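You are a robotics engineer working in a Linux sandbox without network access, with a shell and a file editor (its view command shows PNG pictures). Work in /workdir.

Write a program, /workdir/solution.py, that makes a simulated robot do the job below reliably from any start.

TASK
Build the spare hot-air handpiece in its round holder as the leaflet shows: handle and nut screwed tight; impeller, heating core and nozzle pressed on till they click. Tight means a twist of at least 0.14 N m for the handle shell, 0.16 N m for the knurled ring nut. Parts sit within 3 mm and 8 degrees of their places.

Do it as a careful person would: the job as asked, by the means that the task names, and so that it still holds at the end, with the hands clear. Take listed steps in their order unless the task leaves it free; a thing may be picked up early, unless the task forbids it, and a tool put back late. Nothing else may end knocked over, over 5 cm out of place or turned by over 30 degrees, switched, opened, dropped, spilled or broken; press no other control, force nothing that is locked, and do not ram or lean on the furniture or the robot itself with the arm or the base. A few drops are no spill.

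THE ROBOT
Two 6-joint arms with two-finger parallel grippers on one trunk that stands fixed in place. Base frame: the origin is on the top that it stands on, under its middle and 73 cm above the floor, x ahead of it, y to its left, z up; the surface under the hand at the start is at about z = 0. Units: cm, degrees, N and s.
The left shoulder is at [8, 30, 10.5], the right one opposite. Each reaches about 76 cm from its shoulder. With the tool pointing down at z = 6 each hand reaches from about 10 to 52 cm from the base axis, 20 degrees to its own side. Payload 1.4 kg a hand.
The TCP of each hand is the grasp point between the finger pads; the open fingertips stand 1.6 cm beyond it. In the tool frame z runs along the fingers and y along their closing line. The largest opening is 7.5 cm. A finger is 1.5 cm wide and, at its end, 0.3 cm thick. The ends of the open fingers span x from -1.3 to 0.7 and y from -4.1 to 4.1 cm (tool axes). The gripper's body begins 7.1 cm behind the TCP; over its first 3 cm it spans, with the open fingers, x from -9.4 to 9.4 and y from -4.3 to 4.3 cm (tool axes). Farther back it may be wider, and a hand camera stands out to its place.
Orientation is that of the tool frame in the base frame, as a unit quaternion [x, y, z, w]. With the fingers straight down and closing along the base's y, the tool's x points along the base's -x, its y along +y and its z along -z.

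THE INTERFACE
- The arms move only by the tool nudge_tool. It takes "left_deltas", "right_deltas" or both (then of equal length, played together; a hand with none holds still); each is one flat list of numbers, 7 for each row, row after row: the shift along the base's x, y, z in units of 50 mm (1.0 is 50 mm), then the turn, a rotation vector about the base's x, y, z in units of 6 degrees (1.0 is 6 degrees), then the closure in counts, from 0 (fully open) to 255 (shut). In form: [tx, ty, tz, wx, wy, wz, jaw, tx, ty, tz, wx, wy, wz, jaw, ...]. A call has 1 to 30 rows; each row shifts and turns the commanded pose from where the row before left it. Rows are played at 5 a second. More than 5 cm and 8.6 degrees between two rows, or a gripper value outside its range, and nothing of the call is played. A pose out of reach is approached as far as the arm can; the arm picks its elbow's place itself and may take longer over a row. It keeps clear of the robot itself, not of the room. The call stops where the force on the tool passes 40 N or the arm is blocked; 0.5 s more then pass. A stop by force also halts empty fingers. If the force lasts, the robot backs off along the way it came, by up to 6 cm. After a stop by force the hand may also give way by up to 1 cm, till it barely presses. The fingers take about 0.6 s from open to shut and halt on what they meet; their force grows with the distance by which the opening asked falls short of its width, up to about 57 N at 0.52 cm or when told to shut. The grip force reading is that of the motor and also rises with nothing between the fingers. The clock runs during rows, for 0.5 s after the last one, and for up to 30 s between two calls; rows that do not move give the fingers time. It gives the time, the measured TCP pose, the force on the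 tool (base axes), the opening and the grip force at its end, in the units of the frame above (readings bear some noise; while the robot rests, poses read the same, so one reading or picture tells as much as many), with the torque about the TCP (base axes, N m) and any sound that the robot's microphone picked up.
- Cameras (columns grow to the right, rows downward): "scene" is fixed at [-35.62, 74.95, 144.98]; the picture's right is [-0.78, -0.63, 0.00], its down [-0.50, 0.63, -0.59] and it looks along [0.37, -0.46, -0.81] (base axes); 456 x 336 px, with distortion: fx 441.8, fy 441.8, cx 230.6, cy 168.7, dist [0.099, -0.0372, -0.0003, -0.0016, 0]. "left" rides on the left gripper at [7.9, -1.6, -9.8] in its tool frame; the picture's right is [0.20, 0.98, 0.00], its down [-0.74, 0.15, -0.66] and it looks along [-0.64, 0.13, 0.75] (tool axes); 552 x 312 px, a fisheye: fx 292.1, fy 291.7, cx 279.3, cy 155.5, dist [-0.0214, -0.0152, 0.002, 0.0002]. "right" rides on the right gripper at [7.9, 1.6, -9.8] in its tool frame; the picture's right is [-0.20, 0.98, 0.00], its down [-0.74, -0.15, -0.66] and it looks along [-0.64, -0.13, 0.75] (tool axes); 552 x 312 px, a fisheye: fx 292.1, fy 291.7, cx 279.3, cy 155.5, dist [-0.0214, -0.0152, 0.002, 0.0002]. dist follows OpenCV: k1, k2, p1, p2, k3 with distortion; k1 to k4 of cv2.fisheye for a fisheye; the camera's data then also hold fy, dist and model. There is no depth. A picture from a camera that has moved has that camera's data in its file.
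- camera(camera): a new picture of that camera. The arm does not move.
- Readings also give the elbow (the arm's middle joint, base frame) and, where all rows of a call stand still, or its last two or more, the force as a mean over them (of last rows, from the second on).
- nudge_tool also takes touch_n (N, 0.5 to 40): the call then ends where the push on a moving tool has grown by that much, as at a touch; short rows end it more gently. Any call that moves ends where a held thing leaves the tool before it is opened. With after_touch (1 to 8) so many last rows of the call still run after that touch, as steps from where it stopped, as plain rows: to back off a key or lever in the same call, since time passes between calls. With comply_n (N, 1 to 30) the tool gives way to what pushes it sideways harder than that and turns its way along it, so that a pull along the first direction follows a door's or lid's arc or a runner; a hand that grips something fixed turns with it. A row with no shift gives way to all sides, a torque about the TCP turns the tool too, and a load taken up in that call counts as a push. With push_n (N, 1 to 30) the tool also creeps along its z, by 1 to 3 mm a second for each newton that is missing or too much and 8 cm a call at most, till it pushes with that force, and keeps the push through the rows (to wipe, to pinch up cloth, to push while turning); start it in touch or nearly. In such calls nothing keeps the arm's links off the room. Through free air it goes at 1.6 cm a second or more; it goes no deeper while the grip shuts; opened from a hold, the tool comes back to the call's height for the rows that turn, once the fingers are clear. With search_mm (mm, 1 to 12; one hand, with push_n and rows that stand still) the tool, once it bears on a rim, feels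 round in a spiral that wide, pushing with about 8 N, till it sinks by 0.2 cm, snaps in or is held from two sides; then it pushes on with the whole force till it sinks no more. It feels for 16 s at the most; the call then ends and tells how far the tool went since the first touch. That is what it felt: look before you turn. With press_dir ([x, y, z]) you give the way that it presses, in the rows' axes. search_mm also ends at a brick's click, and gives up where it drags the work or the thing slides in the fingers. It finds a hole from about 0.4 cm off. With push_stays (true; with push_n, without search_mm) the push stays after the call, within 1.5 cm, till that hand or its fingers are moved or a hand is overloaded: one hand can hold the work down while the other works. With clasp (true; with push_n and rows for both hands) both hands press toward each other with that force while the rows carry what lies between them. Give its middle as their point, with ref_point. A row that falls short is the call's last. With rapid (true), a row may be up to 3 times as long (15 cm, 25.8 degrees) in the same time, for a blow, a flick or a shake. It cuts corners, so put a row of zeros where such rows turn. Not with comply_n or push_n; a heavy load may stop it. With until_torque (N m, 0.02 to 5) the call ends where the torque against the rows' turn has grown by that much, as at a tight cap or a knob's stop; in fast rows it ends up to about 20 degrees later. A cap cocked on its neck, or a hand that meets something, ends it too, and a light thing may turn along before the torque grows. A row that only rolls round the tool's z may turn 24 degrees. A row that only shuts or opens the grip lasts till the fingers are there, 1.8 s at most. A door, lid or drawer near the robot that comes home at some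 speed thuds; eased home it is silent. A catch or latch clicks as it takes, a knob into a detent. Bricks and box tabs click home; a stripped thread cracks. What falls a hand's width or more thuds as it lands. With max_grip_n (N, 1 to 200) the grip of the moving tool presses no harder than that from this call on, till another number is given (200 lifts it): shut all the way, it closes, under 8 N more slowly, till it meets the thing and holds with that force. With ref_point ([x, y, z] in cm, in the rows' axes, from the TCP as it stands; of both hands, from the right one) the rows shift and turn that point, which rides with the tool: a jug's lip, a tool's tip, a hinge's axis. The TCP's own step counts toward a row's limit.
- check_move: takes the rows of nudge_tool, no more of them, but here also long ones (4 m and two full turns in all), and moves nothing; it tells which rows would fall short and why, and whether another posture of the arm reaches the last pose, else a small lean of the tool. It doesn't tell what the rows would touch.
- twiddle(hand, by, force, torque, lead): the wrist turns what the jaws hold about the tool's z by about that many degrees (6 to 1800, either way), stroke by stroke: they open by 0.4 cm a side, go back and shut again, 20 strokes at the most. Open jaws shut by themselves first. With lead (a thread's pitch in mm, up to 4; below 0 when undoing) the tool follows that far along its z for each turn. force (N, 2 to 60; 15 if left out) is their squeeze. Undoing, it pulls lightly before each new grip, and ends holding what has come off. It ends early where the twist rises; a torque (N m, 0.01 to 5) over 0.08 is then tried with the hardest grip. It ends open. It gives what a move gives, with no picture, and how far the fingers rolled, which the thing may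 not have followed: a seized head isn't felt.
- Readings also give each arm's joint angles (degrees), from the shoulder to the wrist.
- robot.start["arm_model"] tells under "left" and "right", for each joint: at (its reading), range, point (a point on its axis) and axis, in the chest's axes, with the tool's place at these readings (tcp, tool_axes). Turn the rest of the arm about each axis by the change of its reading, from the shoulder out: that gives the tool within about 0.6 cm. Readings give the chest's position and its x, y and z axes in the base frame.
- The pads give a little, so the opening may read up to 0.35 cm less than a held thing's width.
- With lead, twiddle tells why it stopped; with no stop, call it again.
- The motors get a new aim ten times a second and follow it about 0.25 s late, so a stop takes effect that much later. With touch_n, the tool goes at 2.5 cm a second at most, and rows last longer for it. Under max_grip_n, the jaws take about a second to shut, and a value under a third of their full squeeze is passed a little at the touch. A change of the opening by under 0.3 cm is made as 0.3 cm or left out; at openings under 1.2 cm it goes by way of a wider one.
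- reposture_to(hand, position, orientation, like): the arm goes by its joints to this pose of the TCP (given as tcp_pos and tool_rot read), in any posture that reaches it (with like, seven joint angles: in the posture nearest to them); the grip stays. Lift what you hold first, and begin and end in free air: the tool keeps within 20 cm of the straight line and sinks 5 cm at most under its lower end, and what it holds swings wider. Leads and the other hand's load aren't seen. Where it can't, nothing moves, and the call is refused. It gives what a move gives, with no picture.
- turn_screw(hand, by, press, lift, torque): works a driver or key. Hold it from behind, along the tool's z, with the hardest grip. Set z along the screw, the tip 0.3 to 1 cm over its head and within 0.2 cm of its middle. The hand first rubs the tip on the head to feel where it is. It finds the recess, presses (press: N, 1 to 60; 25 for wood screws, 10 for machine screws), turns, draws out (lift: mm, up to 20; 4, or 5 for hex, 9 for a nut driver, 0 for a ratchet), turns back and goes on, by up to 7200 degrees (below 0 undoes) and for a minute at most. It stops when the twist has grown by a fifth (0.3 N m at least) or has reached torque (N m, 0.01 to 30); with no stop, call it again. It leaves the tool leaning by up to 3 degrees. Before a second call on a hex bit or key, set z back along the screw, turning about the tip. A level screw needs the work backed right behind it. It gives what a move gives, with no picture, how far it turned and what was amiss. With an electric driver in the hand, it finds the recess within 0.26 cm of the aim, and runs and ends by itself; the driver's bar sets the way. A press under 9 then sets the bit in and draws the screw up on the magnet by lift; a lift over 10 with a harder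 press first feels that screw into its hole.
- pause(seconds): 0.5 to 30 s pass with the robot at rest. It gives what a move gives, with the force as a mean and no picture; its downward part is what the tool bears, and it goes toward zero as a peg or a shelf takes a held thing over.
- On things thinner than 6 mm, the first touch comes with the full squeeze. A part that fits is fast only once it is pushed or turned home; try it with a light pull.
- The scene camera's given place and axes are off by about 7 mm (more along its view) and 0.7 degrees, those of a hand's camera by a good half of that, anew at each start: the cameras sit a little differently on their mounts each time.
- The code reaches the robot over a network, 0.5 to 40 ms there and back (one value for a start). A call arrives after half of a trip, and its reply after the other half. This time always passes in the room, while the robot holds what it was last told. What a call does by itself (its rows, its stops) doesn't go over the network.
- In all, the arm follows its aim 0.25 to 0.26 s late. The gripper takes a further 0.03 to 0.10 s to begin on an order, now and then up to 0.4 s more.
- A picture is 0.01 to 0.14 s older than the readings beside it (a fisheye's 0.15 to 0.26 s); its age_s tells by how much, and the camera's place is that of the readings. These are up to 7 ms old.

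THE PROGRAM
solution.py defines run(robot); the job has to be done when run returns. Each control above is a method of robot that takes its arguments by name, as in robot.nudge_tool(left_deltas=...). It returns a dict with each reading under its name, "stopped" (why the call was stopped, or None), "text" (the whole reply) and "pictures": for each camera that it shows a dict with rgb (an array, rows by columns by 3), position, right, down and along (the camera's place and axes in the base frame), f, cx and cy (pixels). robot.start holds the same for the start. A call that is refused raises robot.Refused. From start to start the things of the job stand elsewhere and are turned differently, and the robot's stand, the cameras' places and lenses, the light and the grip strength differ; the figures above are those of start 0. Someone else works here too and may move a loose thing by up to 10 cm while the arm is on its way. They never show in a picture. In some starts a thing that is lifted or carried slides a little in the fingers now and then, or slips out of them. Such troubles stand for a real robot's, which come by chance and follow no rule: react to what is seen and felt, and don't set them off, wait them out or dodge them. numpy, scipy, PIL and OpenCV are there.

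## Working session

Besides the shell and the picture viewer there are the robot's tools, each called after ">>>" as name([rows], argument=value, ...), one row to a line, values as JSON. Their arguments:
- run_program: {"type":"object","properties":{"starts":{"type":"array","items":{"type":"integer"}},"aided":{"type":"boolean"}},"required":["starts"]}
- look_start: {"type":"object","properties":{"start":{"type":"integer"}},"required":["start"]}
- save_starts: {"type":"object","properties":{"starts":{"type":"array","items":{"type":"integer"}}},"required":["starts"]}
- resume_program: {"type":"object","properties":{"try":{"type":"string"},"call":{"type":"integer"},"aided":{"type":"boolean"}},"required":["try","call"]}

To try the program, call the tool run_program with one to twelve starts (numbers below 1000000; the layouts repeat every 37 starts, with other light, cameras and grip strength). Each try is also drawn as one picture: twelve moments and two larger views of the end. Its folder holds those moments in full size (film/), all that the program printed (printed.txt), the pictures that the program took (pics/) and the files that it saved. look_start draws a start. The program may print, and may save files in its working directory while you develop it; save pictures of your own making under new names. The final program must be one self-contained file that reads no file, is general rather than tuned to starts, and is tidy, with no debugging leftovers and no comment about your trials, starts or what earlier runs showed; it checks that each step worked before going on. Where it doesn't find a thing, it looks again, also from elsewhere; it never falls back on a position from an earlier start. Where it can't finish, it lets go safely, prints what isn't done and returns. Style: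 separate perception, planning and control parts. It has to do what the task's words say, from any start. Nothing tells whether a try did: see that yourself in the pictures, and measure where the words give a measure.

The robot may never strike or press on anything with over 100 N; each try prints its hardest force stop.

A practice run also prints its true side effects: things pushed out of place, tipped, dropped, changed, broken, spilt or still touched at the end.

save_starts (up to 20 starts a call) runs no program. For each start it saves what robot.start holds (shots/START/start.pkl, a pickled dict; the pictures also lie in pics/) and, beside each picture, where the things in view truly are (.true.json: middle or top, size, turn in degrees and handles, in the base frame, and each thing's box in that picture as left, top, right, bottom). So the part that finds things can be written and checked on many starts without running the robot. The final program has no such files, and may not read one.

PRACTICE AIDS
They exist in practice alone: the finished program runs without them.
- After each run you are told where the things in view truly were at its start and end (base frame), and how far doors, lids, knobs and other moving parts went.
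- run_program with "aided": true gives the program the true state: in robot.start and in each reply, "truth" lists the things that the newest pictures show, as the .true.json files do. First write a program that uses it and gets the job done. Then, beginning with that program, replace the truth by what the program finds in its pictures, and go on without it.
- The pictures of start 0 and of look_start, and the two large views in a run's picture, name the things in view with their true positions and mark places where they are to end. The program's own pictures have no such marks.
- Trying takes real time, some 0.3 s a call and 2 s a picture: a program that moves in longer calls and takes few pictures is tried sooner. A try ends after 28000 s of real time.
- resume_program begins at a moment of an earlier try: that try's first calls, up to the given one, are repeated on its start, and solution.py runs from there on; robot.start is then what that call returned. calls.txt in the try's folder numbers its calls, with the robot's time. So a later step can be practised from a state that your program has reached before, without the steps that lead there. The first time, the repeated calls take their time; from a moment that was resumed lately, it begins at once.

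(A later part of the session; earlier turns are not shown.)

```bash
cd /workdir; ls runs | tail -30; wc -l src/*; wc runs/049_start70/log.txt; cut -c1-220 runs/049_start70/log.txt | head -150
```

```text
045_start82
045_start83
045_start94
045_start95
045_start96
045_start97
045_start98
045_start99
046_start131
046_start133
046_start29
046_start30
046_start31
046_start32
046_start33
046_start34
046_start35
046_start36
047_start33
048_start33
049_start29
049_start33
049_start66
049_start67
049_start68
049_start69
049_start70
049_start71
049_start72
049_start73
   449 src/a_geometry.py
   454 src/b_perception.py
   396 src/c_search.py
   677 src/d_planning.py
   201 src/e_control.py
   635 src/f_job.py
  2812 total
  261  4922 25420 runs/049_start70/log.txt
75 t=144 w=463 survey holder [26.53 -1.12 -0.02] missing [] furniture 8
    impeller z -0.01 tilt 0.0/0 err [-14.2  -0.2  -0.1] | insulator z 0.01 tilt 0.0/0 err [-14.2  -1.9   0.1] | trim z 0.02 tilt 0.0/0 err [-15.6  -0.6   0.2] | sleeve z 0.02 tilt 0.2/0 err [-12.9  -2.1   0.2] | barrel z
75 t=144 w=467 PLAN drum cost 2.7 left early 0.6 skew 0 from [18. 22.  2.] tool [ 0.17 -0.02 -0.99] -> [ 0.15 -0.09 -0.98] to [27. -1.  1.]
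78 t=178 w=474 take drum z -0.00 tilt 0.2/0 err [-9.9  1.  -0. ] yaw -0 moved [ 1.4 -0.2  0.   0.   0.1 -0.2] worth 0.44
84 t=186 w=476 gripped 5.29 5.28 [-0.2  0.7 -0.4  0.1 -0.1 -0.3]
86 t=190 w=479 STOP [0.18 0.15 2.92]
89 t=195 w=488 slid [ 0.1  0.1 -1.3  0.1  0.3  0.3]
89 t=195 w=488 measure drum z 6.71 tilt 0.2/1 err [-14.5  -1.3   0.1] yaw -1 | rel [-1.1 -0.9] sup [0.45 0.63 0.43 0.45] play [0.2 0.1]
94 t=199 w=493 slid [-0.1 -0.   0.2  0.3  0.1  0. ]
94 t=199 w=493 measure drum z 3.08 tilt 0.2/1 err [-13.8  -1.4  -0.2] yaw -1 | rel [0.1 0.2] sup [0.41 0.63 0.48 0.39] play [0.2 0.1]
107 t=212 w=500    down 1.23 [0.57 0.22] 1.35 [-0.4 -0.7 -1.1]
112 t=216 w=503 HEIGHT drum z 0.78 tilt 0.6/0 err [-14.6  -1.2  -0.2] yaw -2 | rel [-0. -0.] sup [0.44 0.64 0.57 0.38] play [0.2 0.1] exp 0.80 worth 0.45
112 t=216 w=503 done drum
112 t=216 w=506 PLAN motor cost 4.0 right early 0.3 skew 0 from [10. -7.  3.] tool [ 0. -0. -1.] -> [-0.  0. -1.] to [27. -1.  1.]
116 t=226 w=509 take motor z 0.03 tilt 0.0/0 err [-14.8   1.4   0.3] moved [ 1.3  1.2  0.   0.  -0.   0. ] worth 0.47
123 t=234 w=512 gripped 2.28 2.40 [ 0.4 -0.2 -0.2  0.5 -0.1  0.3]
125 t=238 w=514 STOP [-0.16  0.15  2.83]
   [call 126 t=245] {}  | left hand out of reach, approached as far as the arm can: row 14 (row 14: the arm would meet the robot's body; short by 2.3 cm and 3.0 degrees)
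   [call 127 t=246] {}  | left hand out of reach, approached as far as the arm can: row 3 (row 3: the arm would meet the robot's body; short by 1.0 cm and 0.0 degrees)
   [call 128 t=247] {}  | left hand out of reach, approached as far as the arm can: row 3 (row 3: the arm would meet the robot's body; short by 1.2 cm and 1.0 degrees)
   [call 129 t=249] {}  | left hand out of reach, approached as far as the arm can: row 5 (row 5: the arm would meet the robot's body; short by 2.1 cm and 5.0 degrees)
   [call 130 t=250] {}  | left hand out of reach, approached as far as the arm can: row 2 (row 2: the arm would meet the robot's body; short by 0.4 cm and 5.0 degrees)
   [call 131 t=258] {}  | left hand out of reach, approached as far as the arm can: row 4 (row 4: the arm would meet the robot's body; short by 0.8 cm and 5.0 degrees)
   [call 132 t=259] {}  | left hand out of reach, approached as far as the arm can: row 1 (row 1: the arm would meet the robot's body; short by 1.3 cm and 1.0 degrees)
   [call 133 t=261] {}  | left hand out of reach, approached as far as the arm can: row 5 (row 5: the arm would meet the robot's body; short by 1.5 cm and 1.0 degrees)
   [call 134 t=262] {}  | left hand out of reach, approached as far as the arm can: row 1 (row 1: the arm would meet the robot's body; short by 1.2 cm and 1.0 degrees)
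136 t=262 w=549 slid [ 0.  -0.1 -0.8 -0.2  0.9  0. ]
136 t=262 w=549 measure motor z 8.62 tilt 0.4/1 err [-14.9  -1.    0.2] | rel [ 1.5 -1.7] sup [0.58 0.5  0.65 0.58] play [0.1 0.2]
146 t=271 w=554 slid [-0.7  0.1  0.1  0.  -2.3 -0. ]
146 t=271 w=554 measure motor z 2.56 tilt 2.3/1 err [-14.8  -1.7   0.5] | rel [-0.2 -0.2] sup [0.56 0.41 0.55 0.6 ] play [0.1 0.1]
157 t=281 w=559    down 1.54 [-0.45 -0.05] 1.89 [0.7 0.3 0.4]
162 t=284 w=561 HEIGHT motor z 1.21 tilt 0.2/0 err [-15.1  -1.9   0.1] | rel [-0.2 -0.2] sup [0.54 0.61 0.63 0.46] play [0.2 0.2] exp 1.20 worth 0.50
162 t=284 w=561 done motor
162 t=284 w=562 PLAN damper cost 4.9 left early 1.5 skew 0 from [20. 33.  1.] tool [ 0.12  0.12 -0.98] -> [ 0.08 -0.15 -0.98] to [27. -1.  2.]
166 t=296 w=566 take damper z 0.00 tilt 0.0/0 err [-10.5   1.8   0. ] moved [ 0.3  0.9  0.   0.  -0.  -0. ] worth 0.58
171 t=303 w=568 gripped 4.17 4.20 [ 0.  -0.2 -0.3  0.1  0.1 -0.4]
173 t=309 w=570 STOP [ 0.36 -0.21  2.35]
176 t=314 w=577 slid [-0.8  0.2 -0.8  0.1 -0.1 -0. ]
176 t=314 w=577 measure damper z 9.75 tilt 0.6/0 err [-15.2  -1.5   0.5] | rel [-3.5  4. ] sup [0.53 0.59 0.56 0.57] play [0.2 1.2]
184 t=321 w=582 slid [ 0.4 -0.   0.2  0.1  0.9 -0. ]
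184 t=321 w=582 measure damper z 5.51 tilt 0.8/1 err [-14.   -1.4   0.1] | rel [0.2 0.3] sup [0.5  0.33 0.64 0.49] play [0.1 1.1]
196 t=332 w=587    down 3.62 [-0.16  0.19] 1.31 [-0.1 -0.5 -0.3]
201 t=336 w=590 HEIGHT damper z 2.12 tilt 0.6/0 err [-15.   -1.8  -0.8] | rel [-0.2  0.1] sup [0.53 0.5  0.6  0.51] play [0.1 0.7] exp 2.20 worth 0.56
201 t=336 w=590 done damper
201 t=336 w=591 PLAN impeller cost 4.8 right early 0.0 skew 0 from [15.  4.  1.] tool [-0. -0. -1.] -> [-0.  0. -1.] to [27. -1.  5.]
205 t=346 w=595 take impeller z -0.01 tilt 0.0/0 err [-13.4   1.1  -0.1] moved [ 0.8  1.3  0.   0.  -0.   0. ] worth 0.79
210 t=353 w=597 gripped 3.81 3.92 [-0.6  0.1 -1.1 -0.  -0.   0.3]
212 t=358 w=599 STOP [-0.13  0.08  2.92]
215 t=363 w=609 slid [ 0.2 -0.1 -1.3  0.3 -0.8  0. ]
215 t=363 w=609 measure impeller z 10.36 tilt 1.5/1 err [-15.5  -1.8   0.6] | rel [ 1.9 -0.8] sup [0.8  0.67 0.74 0.33] play [0.1 0.6]
224 t=370 w=614 slid [-0.5 -0.1  0.7  0.1 -0.2  0. ]
224 t=370 w=614 measure impeller z 6.52 tilt 0.3/1 err [-14.8  -1.2  -0.8] | rel [-0.8  0.4] sup [ 0.81 -1.    0.55  0.36] play [0.1 0.5]
236 t=382 w=619    down 5.42 [-0.22 -0.46] 3.33 [1.4 1.9 6.2]
239 t=386 w=620    press [ 0.2 -0.1 -0.3 -0.1 -0.1 -0.1] 2.88 [1.4 1.3 3.6]
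240 t=387 w=621    press [ 0.  -0.3 -0.9  0.  -0.1 -0.1] 5.63 [-0.2  0.3  7. ]
241 t=388 w=622    press [-0.2 -0.6 -1.5 -0.1 -0.1 -0.1] 8.40 [-0.9 -0.5  9.1]
242 t=390 w=623    press [-0.1 -0.4 -2.  -0.1 -0.  -0.1] 11.20 [ 0.5  0.  12.5]
243 t=391 w=624    press [-0.2 -0.7 -2.6 -0.3  0.1  0.1] 13.91 [ 0.4  0.  12.3]
   [call 244 t=392] {}  | heard: snap
244 t=392 w=625    press [-0.3 -0.6 -3.8 -0.3  0.2  0.1] 16.32 [ 0.6  1.6 16.9]
249 t=397 w=631 HEIGHT impeller z 5.28 tilt 0.9/0 err [-14.7  -1.2  -0.2] | rel [-0.2  0.1] sup [0.43 0.06 0.82 0.  ] play [0.4 0.1] exp 5.30 worth 0.62
249 t=397 w=631 done impeller
249 t=397 w=654 ASIDE nozzle 8.56
253 t=413 w=658 take nozzle z 1.89 tilt 115.0/115 err [-14.7  -3.7   0.1] moved [ 0.4 -0.1 -0.1 -0.4 -0.3 -1. ] worth 0.48
261 t=423 w=661 gripped 2.99 3.12 [-0.2 -0.7 -0.4 -0.1  0.1 -0.2]
264 t=428 w=665 slid [-3.  -0.2  1.1  0.3  1.6  0.4]
267 t=431 TRUTH-MOVED nozzle [11.0, -11.4, 1.5] -> [11.5, -11.3, 1.1] tilt 117 115 last seen call 266
268 t=434 w=668 PLAN handle cost 3.7 left early 0.0 skew 0 from [44. 31.  2.] tool [-0.03 -0.12 -0.99] -> [ 0.86 -0.51 -0.  ] to [27. -1.  4.]
272 t=443 w=671 take handle z 3.15 tilt 97.0/98 err [-11.6  -3.1   0.5] moved [-2.5 -0.4 -0.1  0.1 -0.1 -0.8] worth 0.59
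284 t=456 w=674 gripped 3.30 3.40 [-0.3 -0.9  0.1 -0.2 -0.1  0. ]
286 t=463 w=678 STOP [ 0.02 -0.43  2.8 ]
289 t=468 w=683 slid [ 1.2 -0.3 -5.1 -0.   1.4 -0.2]
289 t=468 w=683 measure handle z 10.32 tilt 1.9/1 err [-14.   -1.7  -1.4] | rel [3.8 1.9] sup [ 0.6  -1.    0.44  0.58] play [0.1 0.4]
295 t=473 w=688 slid [-0.  -0.   0.1 -0.   0.1 -0. ]
295 t=473 w=688 measure handle z 5.78 tilt 0.2/1 err [-14.3  -0.8  -1.7] | rel [-0.1 -0.6] sup [ 0.64 -1.    0.48  0.58] play [0.2 0.4]
304 t=484 w=693    down 4.25 [-1.56  1.2 ] 1.95 [-0.7  1.2  3. ]
309 t=488 w=696 HEIGHT handle z 4.29 tilt 0.3/0 err [-15.3  -2.   -0.6] | rel [-0.2  0.3] sup [ 0.59 -1.    0.45  0.54] play [0.3 0.1] exp 4.35 worth 0.50
309 t=488 w=697 STROKES 2.91 right 9 [-0.17  0.3  -0.94]
313 t=498 w=701 take handle z 4.27 tilt 0.1/0 err [-15.2  -1.4  -0.8] moved [0. 0. 0. 0. 0. 0.] worth 0.00
320 t=510 w=706    stroke [0.01 0.02 0.06] [ 0.3 -1.3  1. ] 3.32 11.74 25
328 t=526 w=711    stroke [0.02 0.   0.05] [-0.3 -1.1 -0.1] 3.28 11.65 25
334 t=540 w=716    stroke [ 0.08 -0.02  0.02] [ 0.1 -0.6  1.1] 3.30 11.68 25
341 t=554 w=722    stroke [0.04 0.02 0.03] [-0.2 -1.2  0.9] 3.32 11.54 25
348 t=568 w=728    stroke [ 0.06 -0.01 -0.01] [-0.1 -1.7  0. ] 3.28 11.34 25
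355 t=583 w=734    stroke [0.07 0.02 0.02] [ 0.6 -0.8  0.5] 3.30 11.36 25
361 t=596 w=739    stroke [-0.11  0.1   0.03] [ 0.5 -0.8  2.2] 3.32 11.53 25
   [call 368 t=610] {'until_torque': 0.25} STOP | stopped in row 11 (right hand): the torque grew by the amount asked; the commanded pose is now the measured one
368 t=610 w=744    stroke [ 0.01  0.02 -0.02] [-0.2 -0.7 -0.8] 3.30 11.42 25
   [call 375 t=619] {'until_torque': 0.25} STOP | stopped in row 4 (right hand): the torque grew by the amount asked; the commanded pose is now the measured one
375 t=619 w=748    stroke [ 0.04 -0.02 -0.03] [-0.2 -0.1 -0.4] 3.28 11.51 40
381 t=630 w=758 HEIGHT handle z 3.66 tilt 0.2/0 err [-14.8  -0.7  -1.9] | rel [-0.1  0.3] sup [0.58 0.48 0.55 0.7 ] play [0.2 0.2] exp 3.85 worth 0.53
381 t=630 w=758 done handle
381 t=630 w=759 PLAN sleeve cost 0.6 left early 0.0 skew 0 from [37. 14.  3.] tool [ 0.56 -0.32 -0.76] -> [ 0.31 -0.56 -0.77] to [27. -1.  8.]
385 t=642 w=763 take sleeve z 0.02 tilt 0.1/0 err [-11.6  -2.7   0.2] moved [ 1.3 -0.7  0.   0.   0.   0. ] worth 0.69
398 t=656 w=767 gripped 4.22 4.24 [ 0.1 -0.4  1.  -0.  -0.1 -0.1]
400 t=661 w=769 STOP [ 0.23 -0.04  2.92]
403 t=664 w=773 slid [ 0.4  0.3 -1.5 -0.2  1.1  0.1]
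403 t=664 w=773 measure sleeve z 21.00 tilt 0.6/1 err [-14.4  -1.8   2. ] | rel [-2.7 -1. ] sup [0.71 0.05 0.74 0.5 ] play [0.3 0.4]
409 t=669 w=779 slid [-0.2 -0.1  0.5  0.3  0.  -0.3]
409 t=669 w=779 measure sleeve z 16.39 tilt 0.4/1 err [-14.2  -1.2   0.9] | rel [1.2 0. ] sup [0.69 0.51 0.72 0.51] play [0.2 0.4]
425 t=686 w=789    down 8.47 [-0.56  1.36] 2.40 [-0.9  2.   3.6]
430 t=690 w=793 HEIGHT sleeve z 8.46 tilt 0.4/0 err [-14.5  -0.8   0.6] | rel [0.  0.2] sup [0.69 0.41 0.72 0.41] play [0.2 0.2] exp 8.42 worth 0.70
430 t=690 w=793 done sleeve
430 t=690 w=794 PLAN trim cost 4.2 left early 0.0 skew 0 from [20. -8.  1.] tool [ 0.25 -0.43 -0.87] -> [ 0.35 -0.36 -0.87] to [27. -1. 13.]
434 t=700 w=798 take trim z 0.02 tilt 0.0/0 err [-15.   -0.9   0.2] moved [ 0.7 -0.3  0.  -0.  -0.  -0. ] worth 0.59
440 t=706 w=800 MET [ 1.9 -4.1 -4.1 -0.6 -0.1 -0. ] 2.24 2.31 [-3.7  4.9  9.6]
440 t=706 w=800 SETBACK the left hand's fingers met something @ ['put_on', 'take', 'close_in']
449 t=727 w=814 found trim z 0.05 tilt 0.0/0 err [-16.1  -0.6   0.5] [20.19 -8.26  0.65]
449 t=727 w=816 PLAN trim cost 4.4 right early 0.3 skew 0 from [20. -8.  1.] tool [-0.13  0.48 -0.87] -> [ 0.26  0.43 -0.87] to [27. -1. 13.]
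453 t=739 w=821 take trim z 0.05 tilt 0.0/0 err [-16.7   0.5   0.5] moved [-0.6  1.2 -0.   0.  -0.   0. ] worth 0.36
461 t=748 w=824 gripped 4.37 4.40 [ 1.1  1.4 -0.2  0.4  0.1  0. ]
463 t=753 w=826 STOP [-0.02 -0.09  2.8 ]
466 t=757 w=831 SETBACK the stack leans @ ['put_on', 'bring', 'measure', 'check_stack']
470 t=765 w=838 slid [-1.3 -0.2  1.   0.1  0.2 -0. ]
483 t=788 w=850 LEAN sleeve z 8.82 tilt 11.9/12 err [-14.3  -1.8   0.7]
483 t=788 w=852 PRESS 4.55 left [-0.02 -0.27 -0.96]
487 t=799 w=856 take sleeve z 8.81 tilt 11.9/12 err [-15.1  -0.7   0.6] moved [0. 0. 0. 0. 0. 0.] worth 0.00
494 t=810 w=862 PLAN trim cost 3.7 left early 0.0 skew 0 from [ 38. -13.   1.] tool [-0.   -0.5  -0.87] -> [ 0.35 -0.36 -0.87] to [27. -1. 13.]
497 t=814 w=865 take trim z 0.00 tilt 0.0/0 err [-16.9  -4.4   0. ] moved [-2.4 -3.2  0.  -0.  -0.  -0. ] worth 0.57
509 t=827 w=869 gripped 4.35 4.40 [-0.6 -0.3  0.3 -0.  -0.1 -0.2]
511 t=832 w=871 STOP [ 0.16 -0.18  2.68]
514 t=836 w=877 slid [ 0.3  0.2 -2.1 -0.2 -0.4  0.1]
514 t=836 w=877 measure trim z 20.73 tilt 0.6/0 err [-13.8  -0.8   0.3] | rel [-1.5  0.9] sup [0.52 0.51 0.48 0.34] play [0.1 1.2]
526 t=846 w=883 slid [ 0.1 -0.2  0.2  0.1 -1.5 -0. ]
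526 t=846 w=883 measure trim z 16.35 tilt 2.0/0 err [-14.6  -1.1   0.5] | rel [ 0.1 -0.1] sup [0.45 0.45 0.44 0.33] play [0.2 1.3]
534 t=855 w=888    down 13.46 [-1.23  0.75] 1.73 [-0.1  0.1  3.5]
539 t=859 w=892 HEIGHT trim z 13.43 tilt 0.9/0 err [-14.8  -0.4   0.3] | rel [-0.1  0.1] sup [0.68 0.51 0.57 0.35] play [0.2 1.2] exp 13.42 worth 0.59
539 t=859 w=892 done trim
539 t=859 w=895 PLAN core cost 9.3 right early 0.0 skew 0 from [ 28. -20.   1.] tool [-0.22  0.03 -0.97] -> [ 0.5   0.85 -0.17] to [27. -1. 16.]
543 t=871 w=899 take core z 1.03 tilt 92.7/94 err [-18.5  -1.2  -0.2] moved [-1.4  0.3 -0.2 -0.  -0.4  0.3] worth 0.78
548 t=878 w=902 gripped 1.29 1.40 [-0.3 -0.1 -1.2 -0.1  0.1  0.2]
550 t=885 w=906 STOP [ 0.19 -0.17  2.75]
553 t=888 w=910 slid [ 0.2  0.1 -2.6  0.   0.6 -0.1]
553 t=888 w=910 measure core z 20.56 tilt 0.8/1 err [-15.4  -0.5  -0.4] | rel [-0.9  2.1] sup [ 0.57 -1.    0.63  0.5 ] play [0.1 0.1]
560 t=894 w=915 slid [-0.1  0.  -0.7  0.   1.4 -0.1]
560 t=894 w=915 measure core z 17.27 tilt 1.2/0 err [-13.9  -0.8   0.7] | rel [-0.5  0.8] sup [0.59 0.36 0.59 0.47] play [0.1 0.1]
573 t=906 w=923    down 16.21 [-0.68 -1.14] 1.65 [ 0.2 -1.4  2.4]
578 t=910 w=927 HEIGHT core z 16.20 tilt 0.6/0 err [-14.   -1.1   0. ] | rel [-0.5 -0.1] sup [0.71 0.46 0.77 0.52] play [0.2 0.1] exp 16.20 worth 0.72
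578 t=910 w=927 PRESS 5.26 right [ 0.17  0.29 -0.94]
582 t=919 w=931 take core z 16.25 tilt 0.0/0 err [-14.1  -1.1   0.5] moved [0. 0. 0. 0. 0. 0.] worth 0.00
594 t=930 w=936    press [-0.6 -0.2 -0.9 -0.1  0.2  0.1] 2.69 [0.4 0.2 3.4]
595 t=932 w=937    press [-0.8 -0.6 -1.5 -0.1  0.2  0.1] 5.50 [0.1 1.5 7. ]
596 t=933 w=938    press [-0.7 -0.4 -1.9  0.   0.3 -0. ] 8.33 [-0.9  0.2  7.9]
597 t=935 w=939    press [-1.  -1.  -2.5 -0.4  0.5 -0.1] 11.14 [-0.7 -0.7 10.9]
598 t=936 w=940    press [-1.6 -1.6 -3.4 -0.2  0.5 -0.1] 13.79 [-1.  -0.6 13.7]
   [call 599 t=937] {}  | heard: snap
599 t=937 w=941    press [-1.8 -0.8 -4.3 -0.4  0.9 -0. ] 16.46 [ 0.2 -1.5 15.8]
602 t=941 w=943 done core
602 t=941 w=945 PLAN mica cost 2.0 left early 0.0 skew 0 from [ 8. -1.  2.] tool [-0.38 -0.66 -0.64] -> [ 0.37 -0.67 -0.64] to [27. -1. 17.]
606 t=952 w=949 take mica z -0.01 tilt 0.0/0 err [-15.8   0.1  -0.1] moved [-0.7 -1.   0.  -0.   0.  -0. ] worth 0.69
```

```bash
cd /workdir; cut -c1-260 runs/049_start70/log.txt | sed -n 150,262p; cat runs/049_start70/printed.txt | cut -c1-300 | tail -30
```

```text
606 t=952 w=949 take mica z -0.01 tilt 0.0/0 err [-15.8   0.1  -0.1] moved [-0.7 -1.   0.  -0.   0.  -0. ] worth 0.69
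612 t=960 w=952 gripped 1.96 2.00 [-1.9  0.4 -1.5  0.2  0.3 -0.2]
614 t=965 w=955 STOP [-0.12  0.31  2.77]
617 t=968 w=959 slid [-1.1  0.3 -1.5 -0.1 -0.1  0.1]
617 t=968 w=959 measure mica z 26.37 tilt 0.9/1 err [-14.4  -1.2   0.7] | rel [-0.4 -3.4] sup [0.82 0.5  0.75 0.67] play [0.1 0.3]
625 t=975 w=965 slid [-0.3  0.2  0.5 -0.1  0.1  0.1]
625 t=975 w=965 measure mica z 22.81 tilt 0.7/1 err [-15.1  -1.1   1.1] | rel [-0.3  0.1] sup [0.75 0.59 0.77 0.63] play [0.1 0.3]
637 t=989 w=975    down 17.12 [-1.84  2.55] 2.24 [-2.7  1.5  1.4]
642 t=993 w=978 HEIGHT mica z 17.09 tilt 0.5/0 err [-15.   -0.6   0.9] | rel [-0.2 -0. ] sup [0.69 0.56 0.69 0.63] play [0.2 0.2] exp 17.05 worth 0.69
642 t=993 w=978 done mica
642 t=993 w=981 PLAN barrel cost 0.8 right early 0.0 skew 0 from [ 22. -14.   4.] tool [ 0.66  0.38 -0.64] -> [ 0.39  0.66 -0.64] to [27. -1. 16.]
646 t=1002 w=983 take barrel z -0.01 tilt 0.1/0 err [-16.5  -2.2  -0.1] moved [ 0.4 -1.7  0.  -0.1 -0.  -0. ] worth 0.47
651 t=1009 w=985 gripped 2.52 2.56 [ 0.2  0.5 -1.2  0.1  0.2  0.4]
653 t=1014 w=987 STOP [-0.03 -0.27  2.75]
656 t=1018 w=991 slid [-2.5  0.   0.4 -0.  -0.2  0. ]
656 t=1018 w=991 measure barrel z 26.42 tilt 0.7/0 err [-13.9  -2.3   2.2] | rel [ 0.1 -2. ] sup [ 0.62 -1.    0.53  0.6 ] play [0.  0.2]
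666 t=1026 w=997 slid [ 0.3  0.  -0.4 -0.   0.2  0.1]
666 t=1026 w=997 measure barrel z 22.46 tilt 0.3/1 err [-13.9  -2.    0.6] | rel [-0.2  0.4] sup [ 0.64 -1.    0.54  0.61] play [0.1 0.3]
681 t=1042 w=1005    down 16.16 [-0.71 -1.86] 1.70 [-0.6 -0.9  1.6]
686 t=1046 w=1009 HEIGHT barrel z 16.15 tilt 0.5/0 err [-14.   -2.    1.5] | rel [-0.   0.1] sup [ 0.66 -1.    0.62 -1.  ] play [0.3 0.1] exp 16.05 worth 0.64
686 t=1046 w=1009 done barrel
686 t=1046 w=1009 PLAN insulator cost 6.4 left early 0.0 skew 0 from [37.  1.  0.] tool [ 0.35 -0.35 -0.87] -> [ 0.35 -0.36 -0.87] to [27. -1. 16.]
690 t=1055 w=1013 take insulator z 0.01 tilt 0.1/0 err [-14.6  -3.2   0.1] moved [-0.4 -1.3  0.  -0.  -0.  -0. ] worth 0.64
699 t=1065 w=1016 gripped 3.13 3.24 [ 0.5 -0.6  0.5  0.  -0.   0.1]
701 t=1070 w=1018 STOP [0.12 5.04 1.25]
704 t=1074 w=1023 slid [-3.   0.4  3.  -0.1 -2.2  0. ]
704 t=1074 w=1023 measure insulator z 25.52 tilt 2.5/0 err [-10.9  -2.6  -1.8] | rel [ -4.1 -46.8] sup [0.58 0.77 0.55 0.64] play [0.1 0.8]
710 t=1080 w=1027 slid [ 0.4  0.1 -0.9  0.  -0.2 -0. ]
710 t=1080 w=1027 measure insulator z 23.88 tilt 0.4/2 err [-12.5  -2.3  -0.2] | rel [ 0.9 -0.7] sup [0.54 0.69 0.47 0.63] play [0.1 0.9]
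726 t=1097 w=1042    down 16.24 [-1.37  1.3 ] 1.72 [ 1.3 -0.2  3.3]
731 t=1102 w=1047 HEIGHT insulator z 16.31 tilt 0.3/0 err [-14.2  -1.2   0.1] | rel [ 0.1 -0. ] sup [0.69 0.74 0.63 0.6 ] play [0.1 0.9] exp 16.30 worth 0.60
731 t=1102 w=1047 done insulator
731 t=1102 w=1048 PLAN nut cost 1.3 left early 0.0 skew 0 from [ -1. -15.   1.] tool [ 0.45 -0.45 -0.77] -> [ 0.45 -0.46 -0.77] to [27. -1. 15.]
   [call 733 t=1111] {}  | left hand out of reach, approached as far as the arm can: row 13 (row 13: the arm would meet the robot's body; short by 0.5 cm and 0.0 degrees)
   [call 734 t=1112] {}  | left hand out of reach, approached as far as the arm can: row 1 (row 1: the arm would meet the robot's body; short by 1.1 cm and 2.0 degrees)
   [call 735 t=1113] {}  | left hand out of reach, approached as far as the arm can: row 1 (row 1: the arm would meet the robot's body; short by 1.2 cm and 2.0 degrees)
   [call 736 t=1114] {}  | left hand out of reach, approached as far as the arm can: row 1 (row 1: the arm would meet the robot's body; short by 1.3 cm and 2.0 degrees)
736 t=1114 w=1052 SETBACK there is no free way for the left arm @ ['put_on', 'take', 'approach', 'travel']
736 t=1114 w=1053 PLAN nut cost 1.8 right early 0.0 skew 0 from [ -1. -15.   1.] tool [-0.    0.5  -0.87] -> [ 0.26  0.43 -0.87] to [27. -1. 15.]
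740 t=1126 w=1058 take nut z -0.01 tilt 0.0/0 err [-13.2   3.6  -0.6] moved [ 3.4  2.2  0.  -0.  -0.1  0. ] worth 0.51
740 t=1126 w=1058 gone nozzle z 1.99 tilt 116.5/115 err [-19.2   4.    0.6] [  9.58 -10.9    1.16]
740 t=1126 w=1058 SETBACK a part is not where it was @ ['put_on', 'take']
817 t=1243 w=1131 found nozzle z 1.94 tilt 115.7/115 err [-16.1  -0.8   0.3] [  9.89 -11.38   1.13]
817 t=1243 w=1133 PLAN nut cost 1.8 right early 0.0 skew 0 from [ -1. -15.   1.] tool [-0.    0.5  -0.87] -> [ 0.26  0.43 -0.87] to [27. -1. 15.]
   [call 818 t=1261] {} STOP | stopped in row 17 (right hand): the force on the tool passed its limit at 46 N (the readings are from after the stop); the commanded pose is now the measured one
818 t=1261 w=1137 SETBACK the right arm was stopped on its way: stopped in row 17 (right hand): the force on the tool passed its limit at 46 N (the readings are from after the stop); the commanded pose is now the measured one @ ['put_on', 'take', 'approach', '
818 t=1261 w=1138 PLAN nut cost 2.0 right early 0.0 skew 0 from [ -1. -15.   1.] tool [-0.48  0.13 -0.87] -> [ 0.26  0.43 -0.87] to [27. -1. 15.]
821 t=1266 w=1143 take nut z -0.01 tilt 0.0/0 err [-14.    2.8  -0.6] moved [ 2.6  1.4 -0.   0.  -0.  -0. ] worth 0.60
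826 t=1273 w=1146 gripped 4.22 4.28 [ 0.2 -0.2 -0.3 -0.1  0.2  0.2]
828 t=1279 w=1149 STOP [-0.54 -0.98  3.23]
831 t=1283 w=1154 slid [-0.2 -0.1  1.2  0.2  0.7 -0.1]
831 t=1283 w=1154 measure nut z 27.50 tilt 0.6/0 err [-13.3  -1.3   0.5] | rel [5.4 6.9] sup [0.53 0.61 0.6  0.67] play [0.2 0.6]
841 t=1292 w=1160 slid [ 0.1 -0.1 -0.  -0.1  0.2  0. ]
841 t=1292 w=1160 measure nut z 23.64 tilt 0.7/1 err [-14.   -1.2  -0.1] | rel [-0.1  1.3] sup [0.53 0.76 0.56 0.78] play [0.2 0.5]
857 t=1310 w=1170    down 15.47 [-0.53 -0.43] 1.63 [-0.3  1.4  3.2]
862 t=1313 w=1174 HEIGHT nut z 15.43 tilt 0.1/0 err [-13.7  -1.7  -0.2] | rel [-0. -0.] sup [0.57 0.74 0.58 0.51] play [0.5 0.2] exp 15.45 worth 0.55
862 t=1313 w=1175 STROKES 3.72 left 8 [ 0.77 -0.01 -0.64]
866 t=1324 w=1179 take nut z 15.53 tilt 0.2/0 err [-13.   -1.    0.8] moved [0. 0. 0. 0. 0. 0.] worth 0.00
876 t=1337 w=1187    stroke [ 0.03 -0.03  0.06] [-1.8 -0.8 -0.1] 4.25 17.58 25
882 t=1350 w=1196    stroke [ 0.08 -0.05  0.06] [-1.   1.6  1.4] 4.32 17.59 25
889 t=1363 w=1205    stroke [ 0.05 -0.02  0.05] [-0.3 -0.5  0.1] 4.23 17.39 25
895 t=1376 w=1213    stroke [ 0.11 -0.01  0.02] [0.2 1.1 1.1] 4.32 17.44 25
902 t=1389 w=1220    stroke [ 0.04 -0.05  0.07] [-1.   1.   0.5] 4.23 17.50 25
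908 t=1402 w=1228    stroke [ 0.09 -0.01  0.03] [-2.   0.6  1.2] 4.32 17.33 25
914 t=1414 w=1235    stroke [ 0.1  -0.01  0.  ] [-0.7  1.5  0.8] 4.23 17.30 25
921 t=1428 w=1244    stroke [ 0.07 -0.07  0.05] [-1.1 -0.7  0.6] 4.32 17.25 25
927 t=1441 w=1252    stroke [-0.02  0.01  0.07] [-1.2  0.8  0.6] 4.23 17.29 25
933 t=1454 w=1259    stroke [ 0.08 -0.07  0.03] [-1.3  0.7  0.6] 4.32 17.34 25
   [call 939 t=1464] {'until_torque': 0.25} STOP | stopped in row 5 (left hand): the torque grew by the amount asked; the commanded pose is now the measured one
939 t=1464 w=1265    stroke [-0.01  0.02 -0.04] [-0.4  0.8 -0.7] 4.23 17.31 25
   [call 947 t=1473] {'until_torque': 0.25} STOP | stopped in row 5 (left hand): the torque grew by the amount asked; the commanded pose is now the measured one
947 t=1473 w=1272    stroke [ 0.03  0.   -0.1 ] [0.  1.2 0.2] 4.28 17.34 40
953 t=1482 w=1278 HEIGHT nut z 15.05 tilt 0.9/0 err [-14.5   0.4   1. ] | rel [0.1 0. ] sup [0.52 0.83 0.52 0.9 ] play [0.1 0.2] exp 14.97 worth 0.50
953 t=1482 w=1278 done nut
953 t=1482 w=1279 PLAN guard cost 1.2 left early 0.0 skew 0 from [ 20. -22.   2.] tool [ 0.17 -0.62 -0.77] -> [ 0.31 -0.56 -0.77] to [27. -1. 18.]
957 t=1494 w=1283 take guard z 0.01 tilt 0.1/0 err [-16.8  -2.1   0.1] moved [ 1.1 -0.8  0.   0.   0.   0. ] worth 0.64
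969 t=1507 w=1288 gripped 3.32 3.36 [ 0.1 -0.4  1.  -0.3 -0.   0.3]
971 t=1512 w=1290 STOP [-0.07  0.04  3.31]
974 t=1515 w=1295 slid [-0.2  0.4 -1.9 -0.6  0.7  0.5]
974 t=1515 w=1295 measure guard z 27.88 tilt 1.1/2 err [-13.3   0.4   0.8] | rel [1.5 0.7] sup [0.8  0.67 0.61 0.6 ] play [0.1 0.3]
988 t=1526 w=1303 slid [-0.3  0.2  0.1 -0.3 -0.8  0.3]
988 t=1526 w=1303 measure guard z 23.74 tilt 1.0/2 err [-13.8  -0.6   0.4] | rel [-0.6 -1.1] sup [0.74 0.74 0.69 0.71] play [0.2 0.2]
1004 t=1544 w=1320    down 17.81 [-0.84  1.32] 2.18 [0.1 1.8 3.1]
1009 t=1547 w=1325 HEIGHT guard z 17.72 tilt 0.7/0 err [-14.2   0.2   0.2] | rel [-0.2  0.4] sup [0.64 0.56 0.54 0.53] play [0.2 0.2] exp 17.68 worth 0.58
1009 t=1547 w=1325 done guard
1009 t=1547 w=1329 PLAN nozzle cost 20.7 left early None skew 0 from [ 10. -11.   1.] tool [-0.11 -0.71 -0.7 ] -> [-0.45 -0.45 -0.77] to [22. 16.  1.]
1013 t=1559 w=1334 take nozzle z 1.95 tilt 115.8/115 err [-17.4  -2.3   0.4] moved [-1.  -1.6  0.1 -0.   0.4  0.9] worth 0.60
1024 t=1571 w=1338 gripped 2.99 3.12 [ 1.4 -0.2 -0.5  0.1 -0.2  0.5]
1027 t=1581 w=1346 slid [ 0.2  0.2 -1.6 -0.3  0.7 -0.8]
1030 t=1584 TRUTH-MOVED nozzle [22.9, 14.9, 2.5] -> [24.3, 15.7, 1.9] tilt 29 0 last seen call 1029
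1031 t=1587 w=1349 PLAN nozzle cost 9.9 right early 0.0 skew 0 from [22. 16.  2.] tool [ 0.12  0.48 -0.87] -> [ 0.26  0.43 -0.87] to [27. -1. 23.]
1035 t=1598 w=1354 take nozzle z 0.00 tilt 0.0/0 err [-12.5   1.9  -0.5] moved [ 7.1  0.6  0.   0.  -0.   0. ] worth 0.48
1035 t=1598 w=1354 SETBACK the nozzle has shifted @ ['put_on', 'take']
1035 t=1598 w=1354 PLAN nozzle cost 9.9 right early 0.0 skew 0 from [23. 16.  2.] tool [ 0.12  0.48 -0.87] -> [ 0.26  0.43 -0.87] to [27. -1. 23.]
1038 t=1600 w=1356 take nozzle z -0.00 tilt 0.0/0 err [-12.    1.7  -0.5] moved [ 0.5 -0.2 -0.   0.  -0.   0. ] worth 0.54
1050 t=1612 w=1360 gripped 3.01 3.12 [-0.6  0.7  0.1  0.1 -0.1  0. ]
1052 t=1618 w=1363 STOP [-0.49 -0.42  2.69]
1055 t=1622 w=1368 slid [-0.9 -0.2  0.1  0.  -0.8 -0. ]
1055 t=1622 w=1368 measure nozzle z 27.17 tilt 1.3/1 err [-13.7  -1.   -0.8] | rel [5.1 0.5] sup [0.48 0.64 0.51 0.62] play [0.2 0.1]
1064 t=1629 w=1379 slid [ 0.4  0.  -0.3  0.1  0.3 -0.1]
1064 t=1629 w=1379 measure nozzle z 23.83 tilt 0.5/0 err [-14.   -1.4  -0.2] | rel [-0.6  0.7] sup [0.54 0.68 0.58 0.62] play [0.1 0.1]
1072 t=1637 w=1390    down 23.07 [-0.16 -1.67] 1.97 [ 0.1 -0.7  2.8]
1075 t=1641 w=1396    press [-0.4 -0.3 -0.9 -0.1  0.1  0.1] 2.77 [-0.2  0.2  3. ]
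1076 t=1642 w=1398    press [-1.1 -0.8 -2.4 -0.3  0.4  0.1] 5.37 [0.1 0.1 4.9]
1077 t=1643 w=1400    press [-1.3 -1.1 -5.6 -0.8  0.9 -0.1] 7.56 [0.2 0.  7. ]
1078 t=1645 w=1402    press [-1.5 -1.7 -7.  -0.8  0.7  0.1] 10.12 [ 0.5  0.5 11.4]
1079 t=1646 w=1405    press [-2.5 -2.2 -8.5 -0.8  1.   0.1] 12.70 [ 0.2  1.  14.3]
   [call 1080 t=1647] {}  | heard: snap
1080 t=1647 w=1407    press [ -3.5  -3.5 -13.   -1.    1.2   0.1] 14.53 [-0.6  0.5 16.6]
1085 t=1652 w=1413 HEIGHT nozzle z 22.20 tilt 0.3/0 err [-14.7  -1.3  -0.5] | rel [-0.1 -0.3] sup [0.52 0.38 0.53 0.66] play [0.3 0.2] exp 22.27 worth 0.52
1085 t=1652 w=1413 done nozzle
END ['nozzle'] 14 t=1660 w=1416
Trying again, as the left hand's fingers met something.
Trying again, as the stack leans.
Trying again, as there is no free way for the left arm.
Trying again, as a part is not where it was.
Trying again, as the right arm was stopped on its way: stopped in row 17 (right hand): the force on the tool passed its limit at 46 N (the readings are from after the stop); the commanded pose is now the measured one.
Trying again, as the nozzle has shifted.
```

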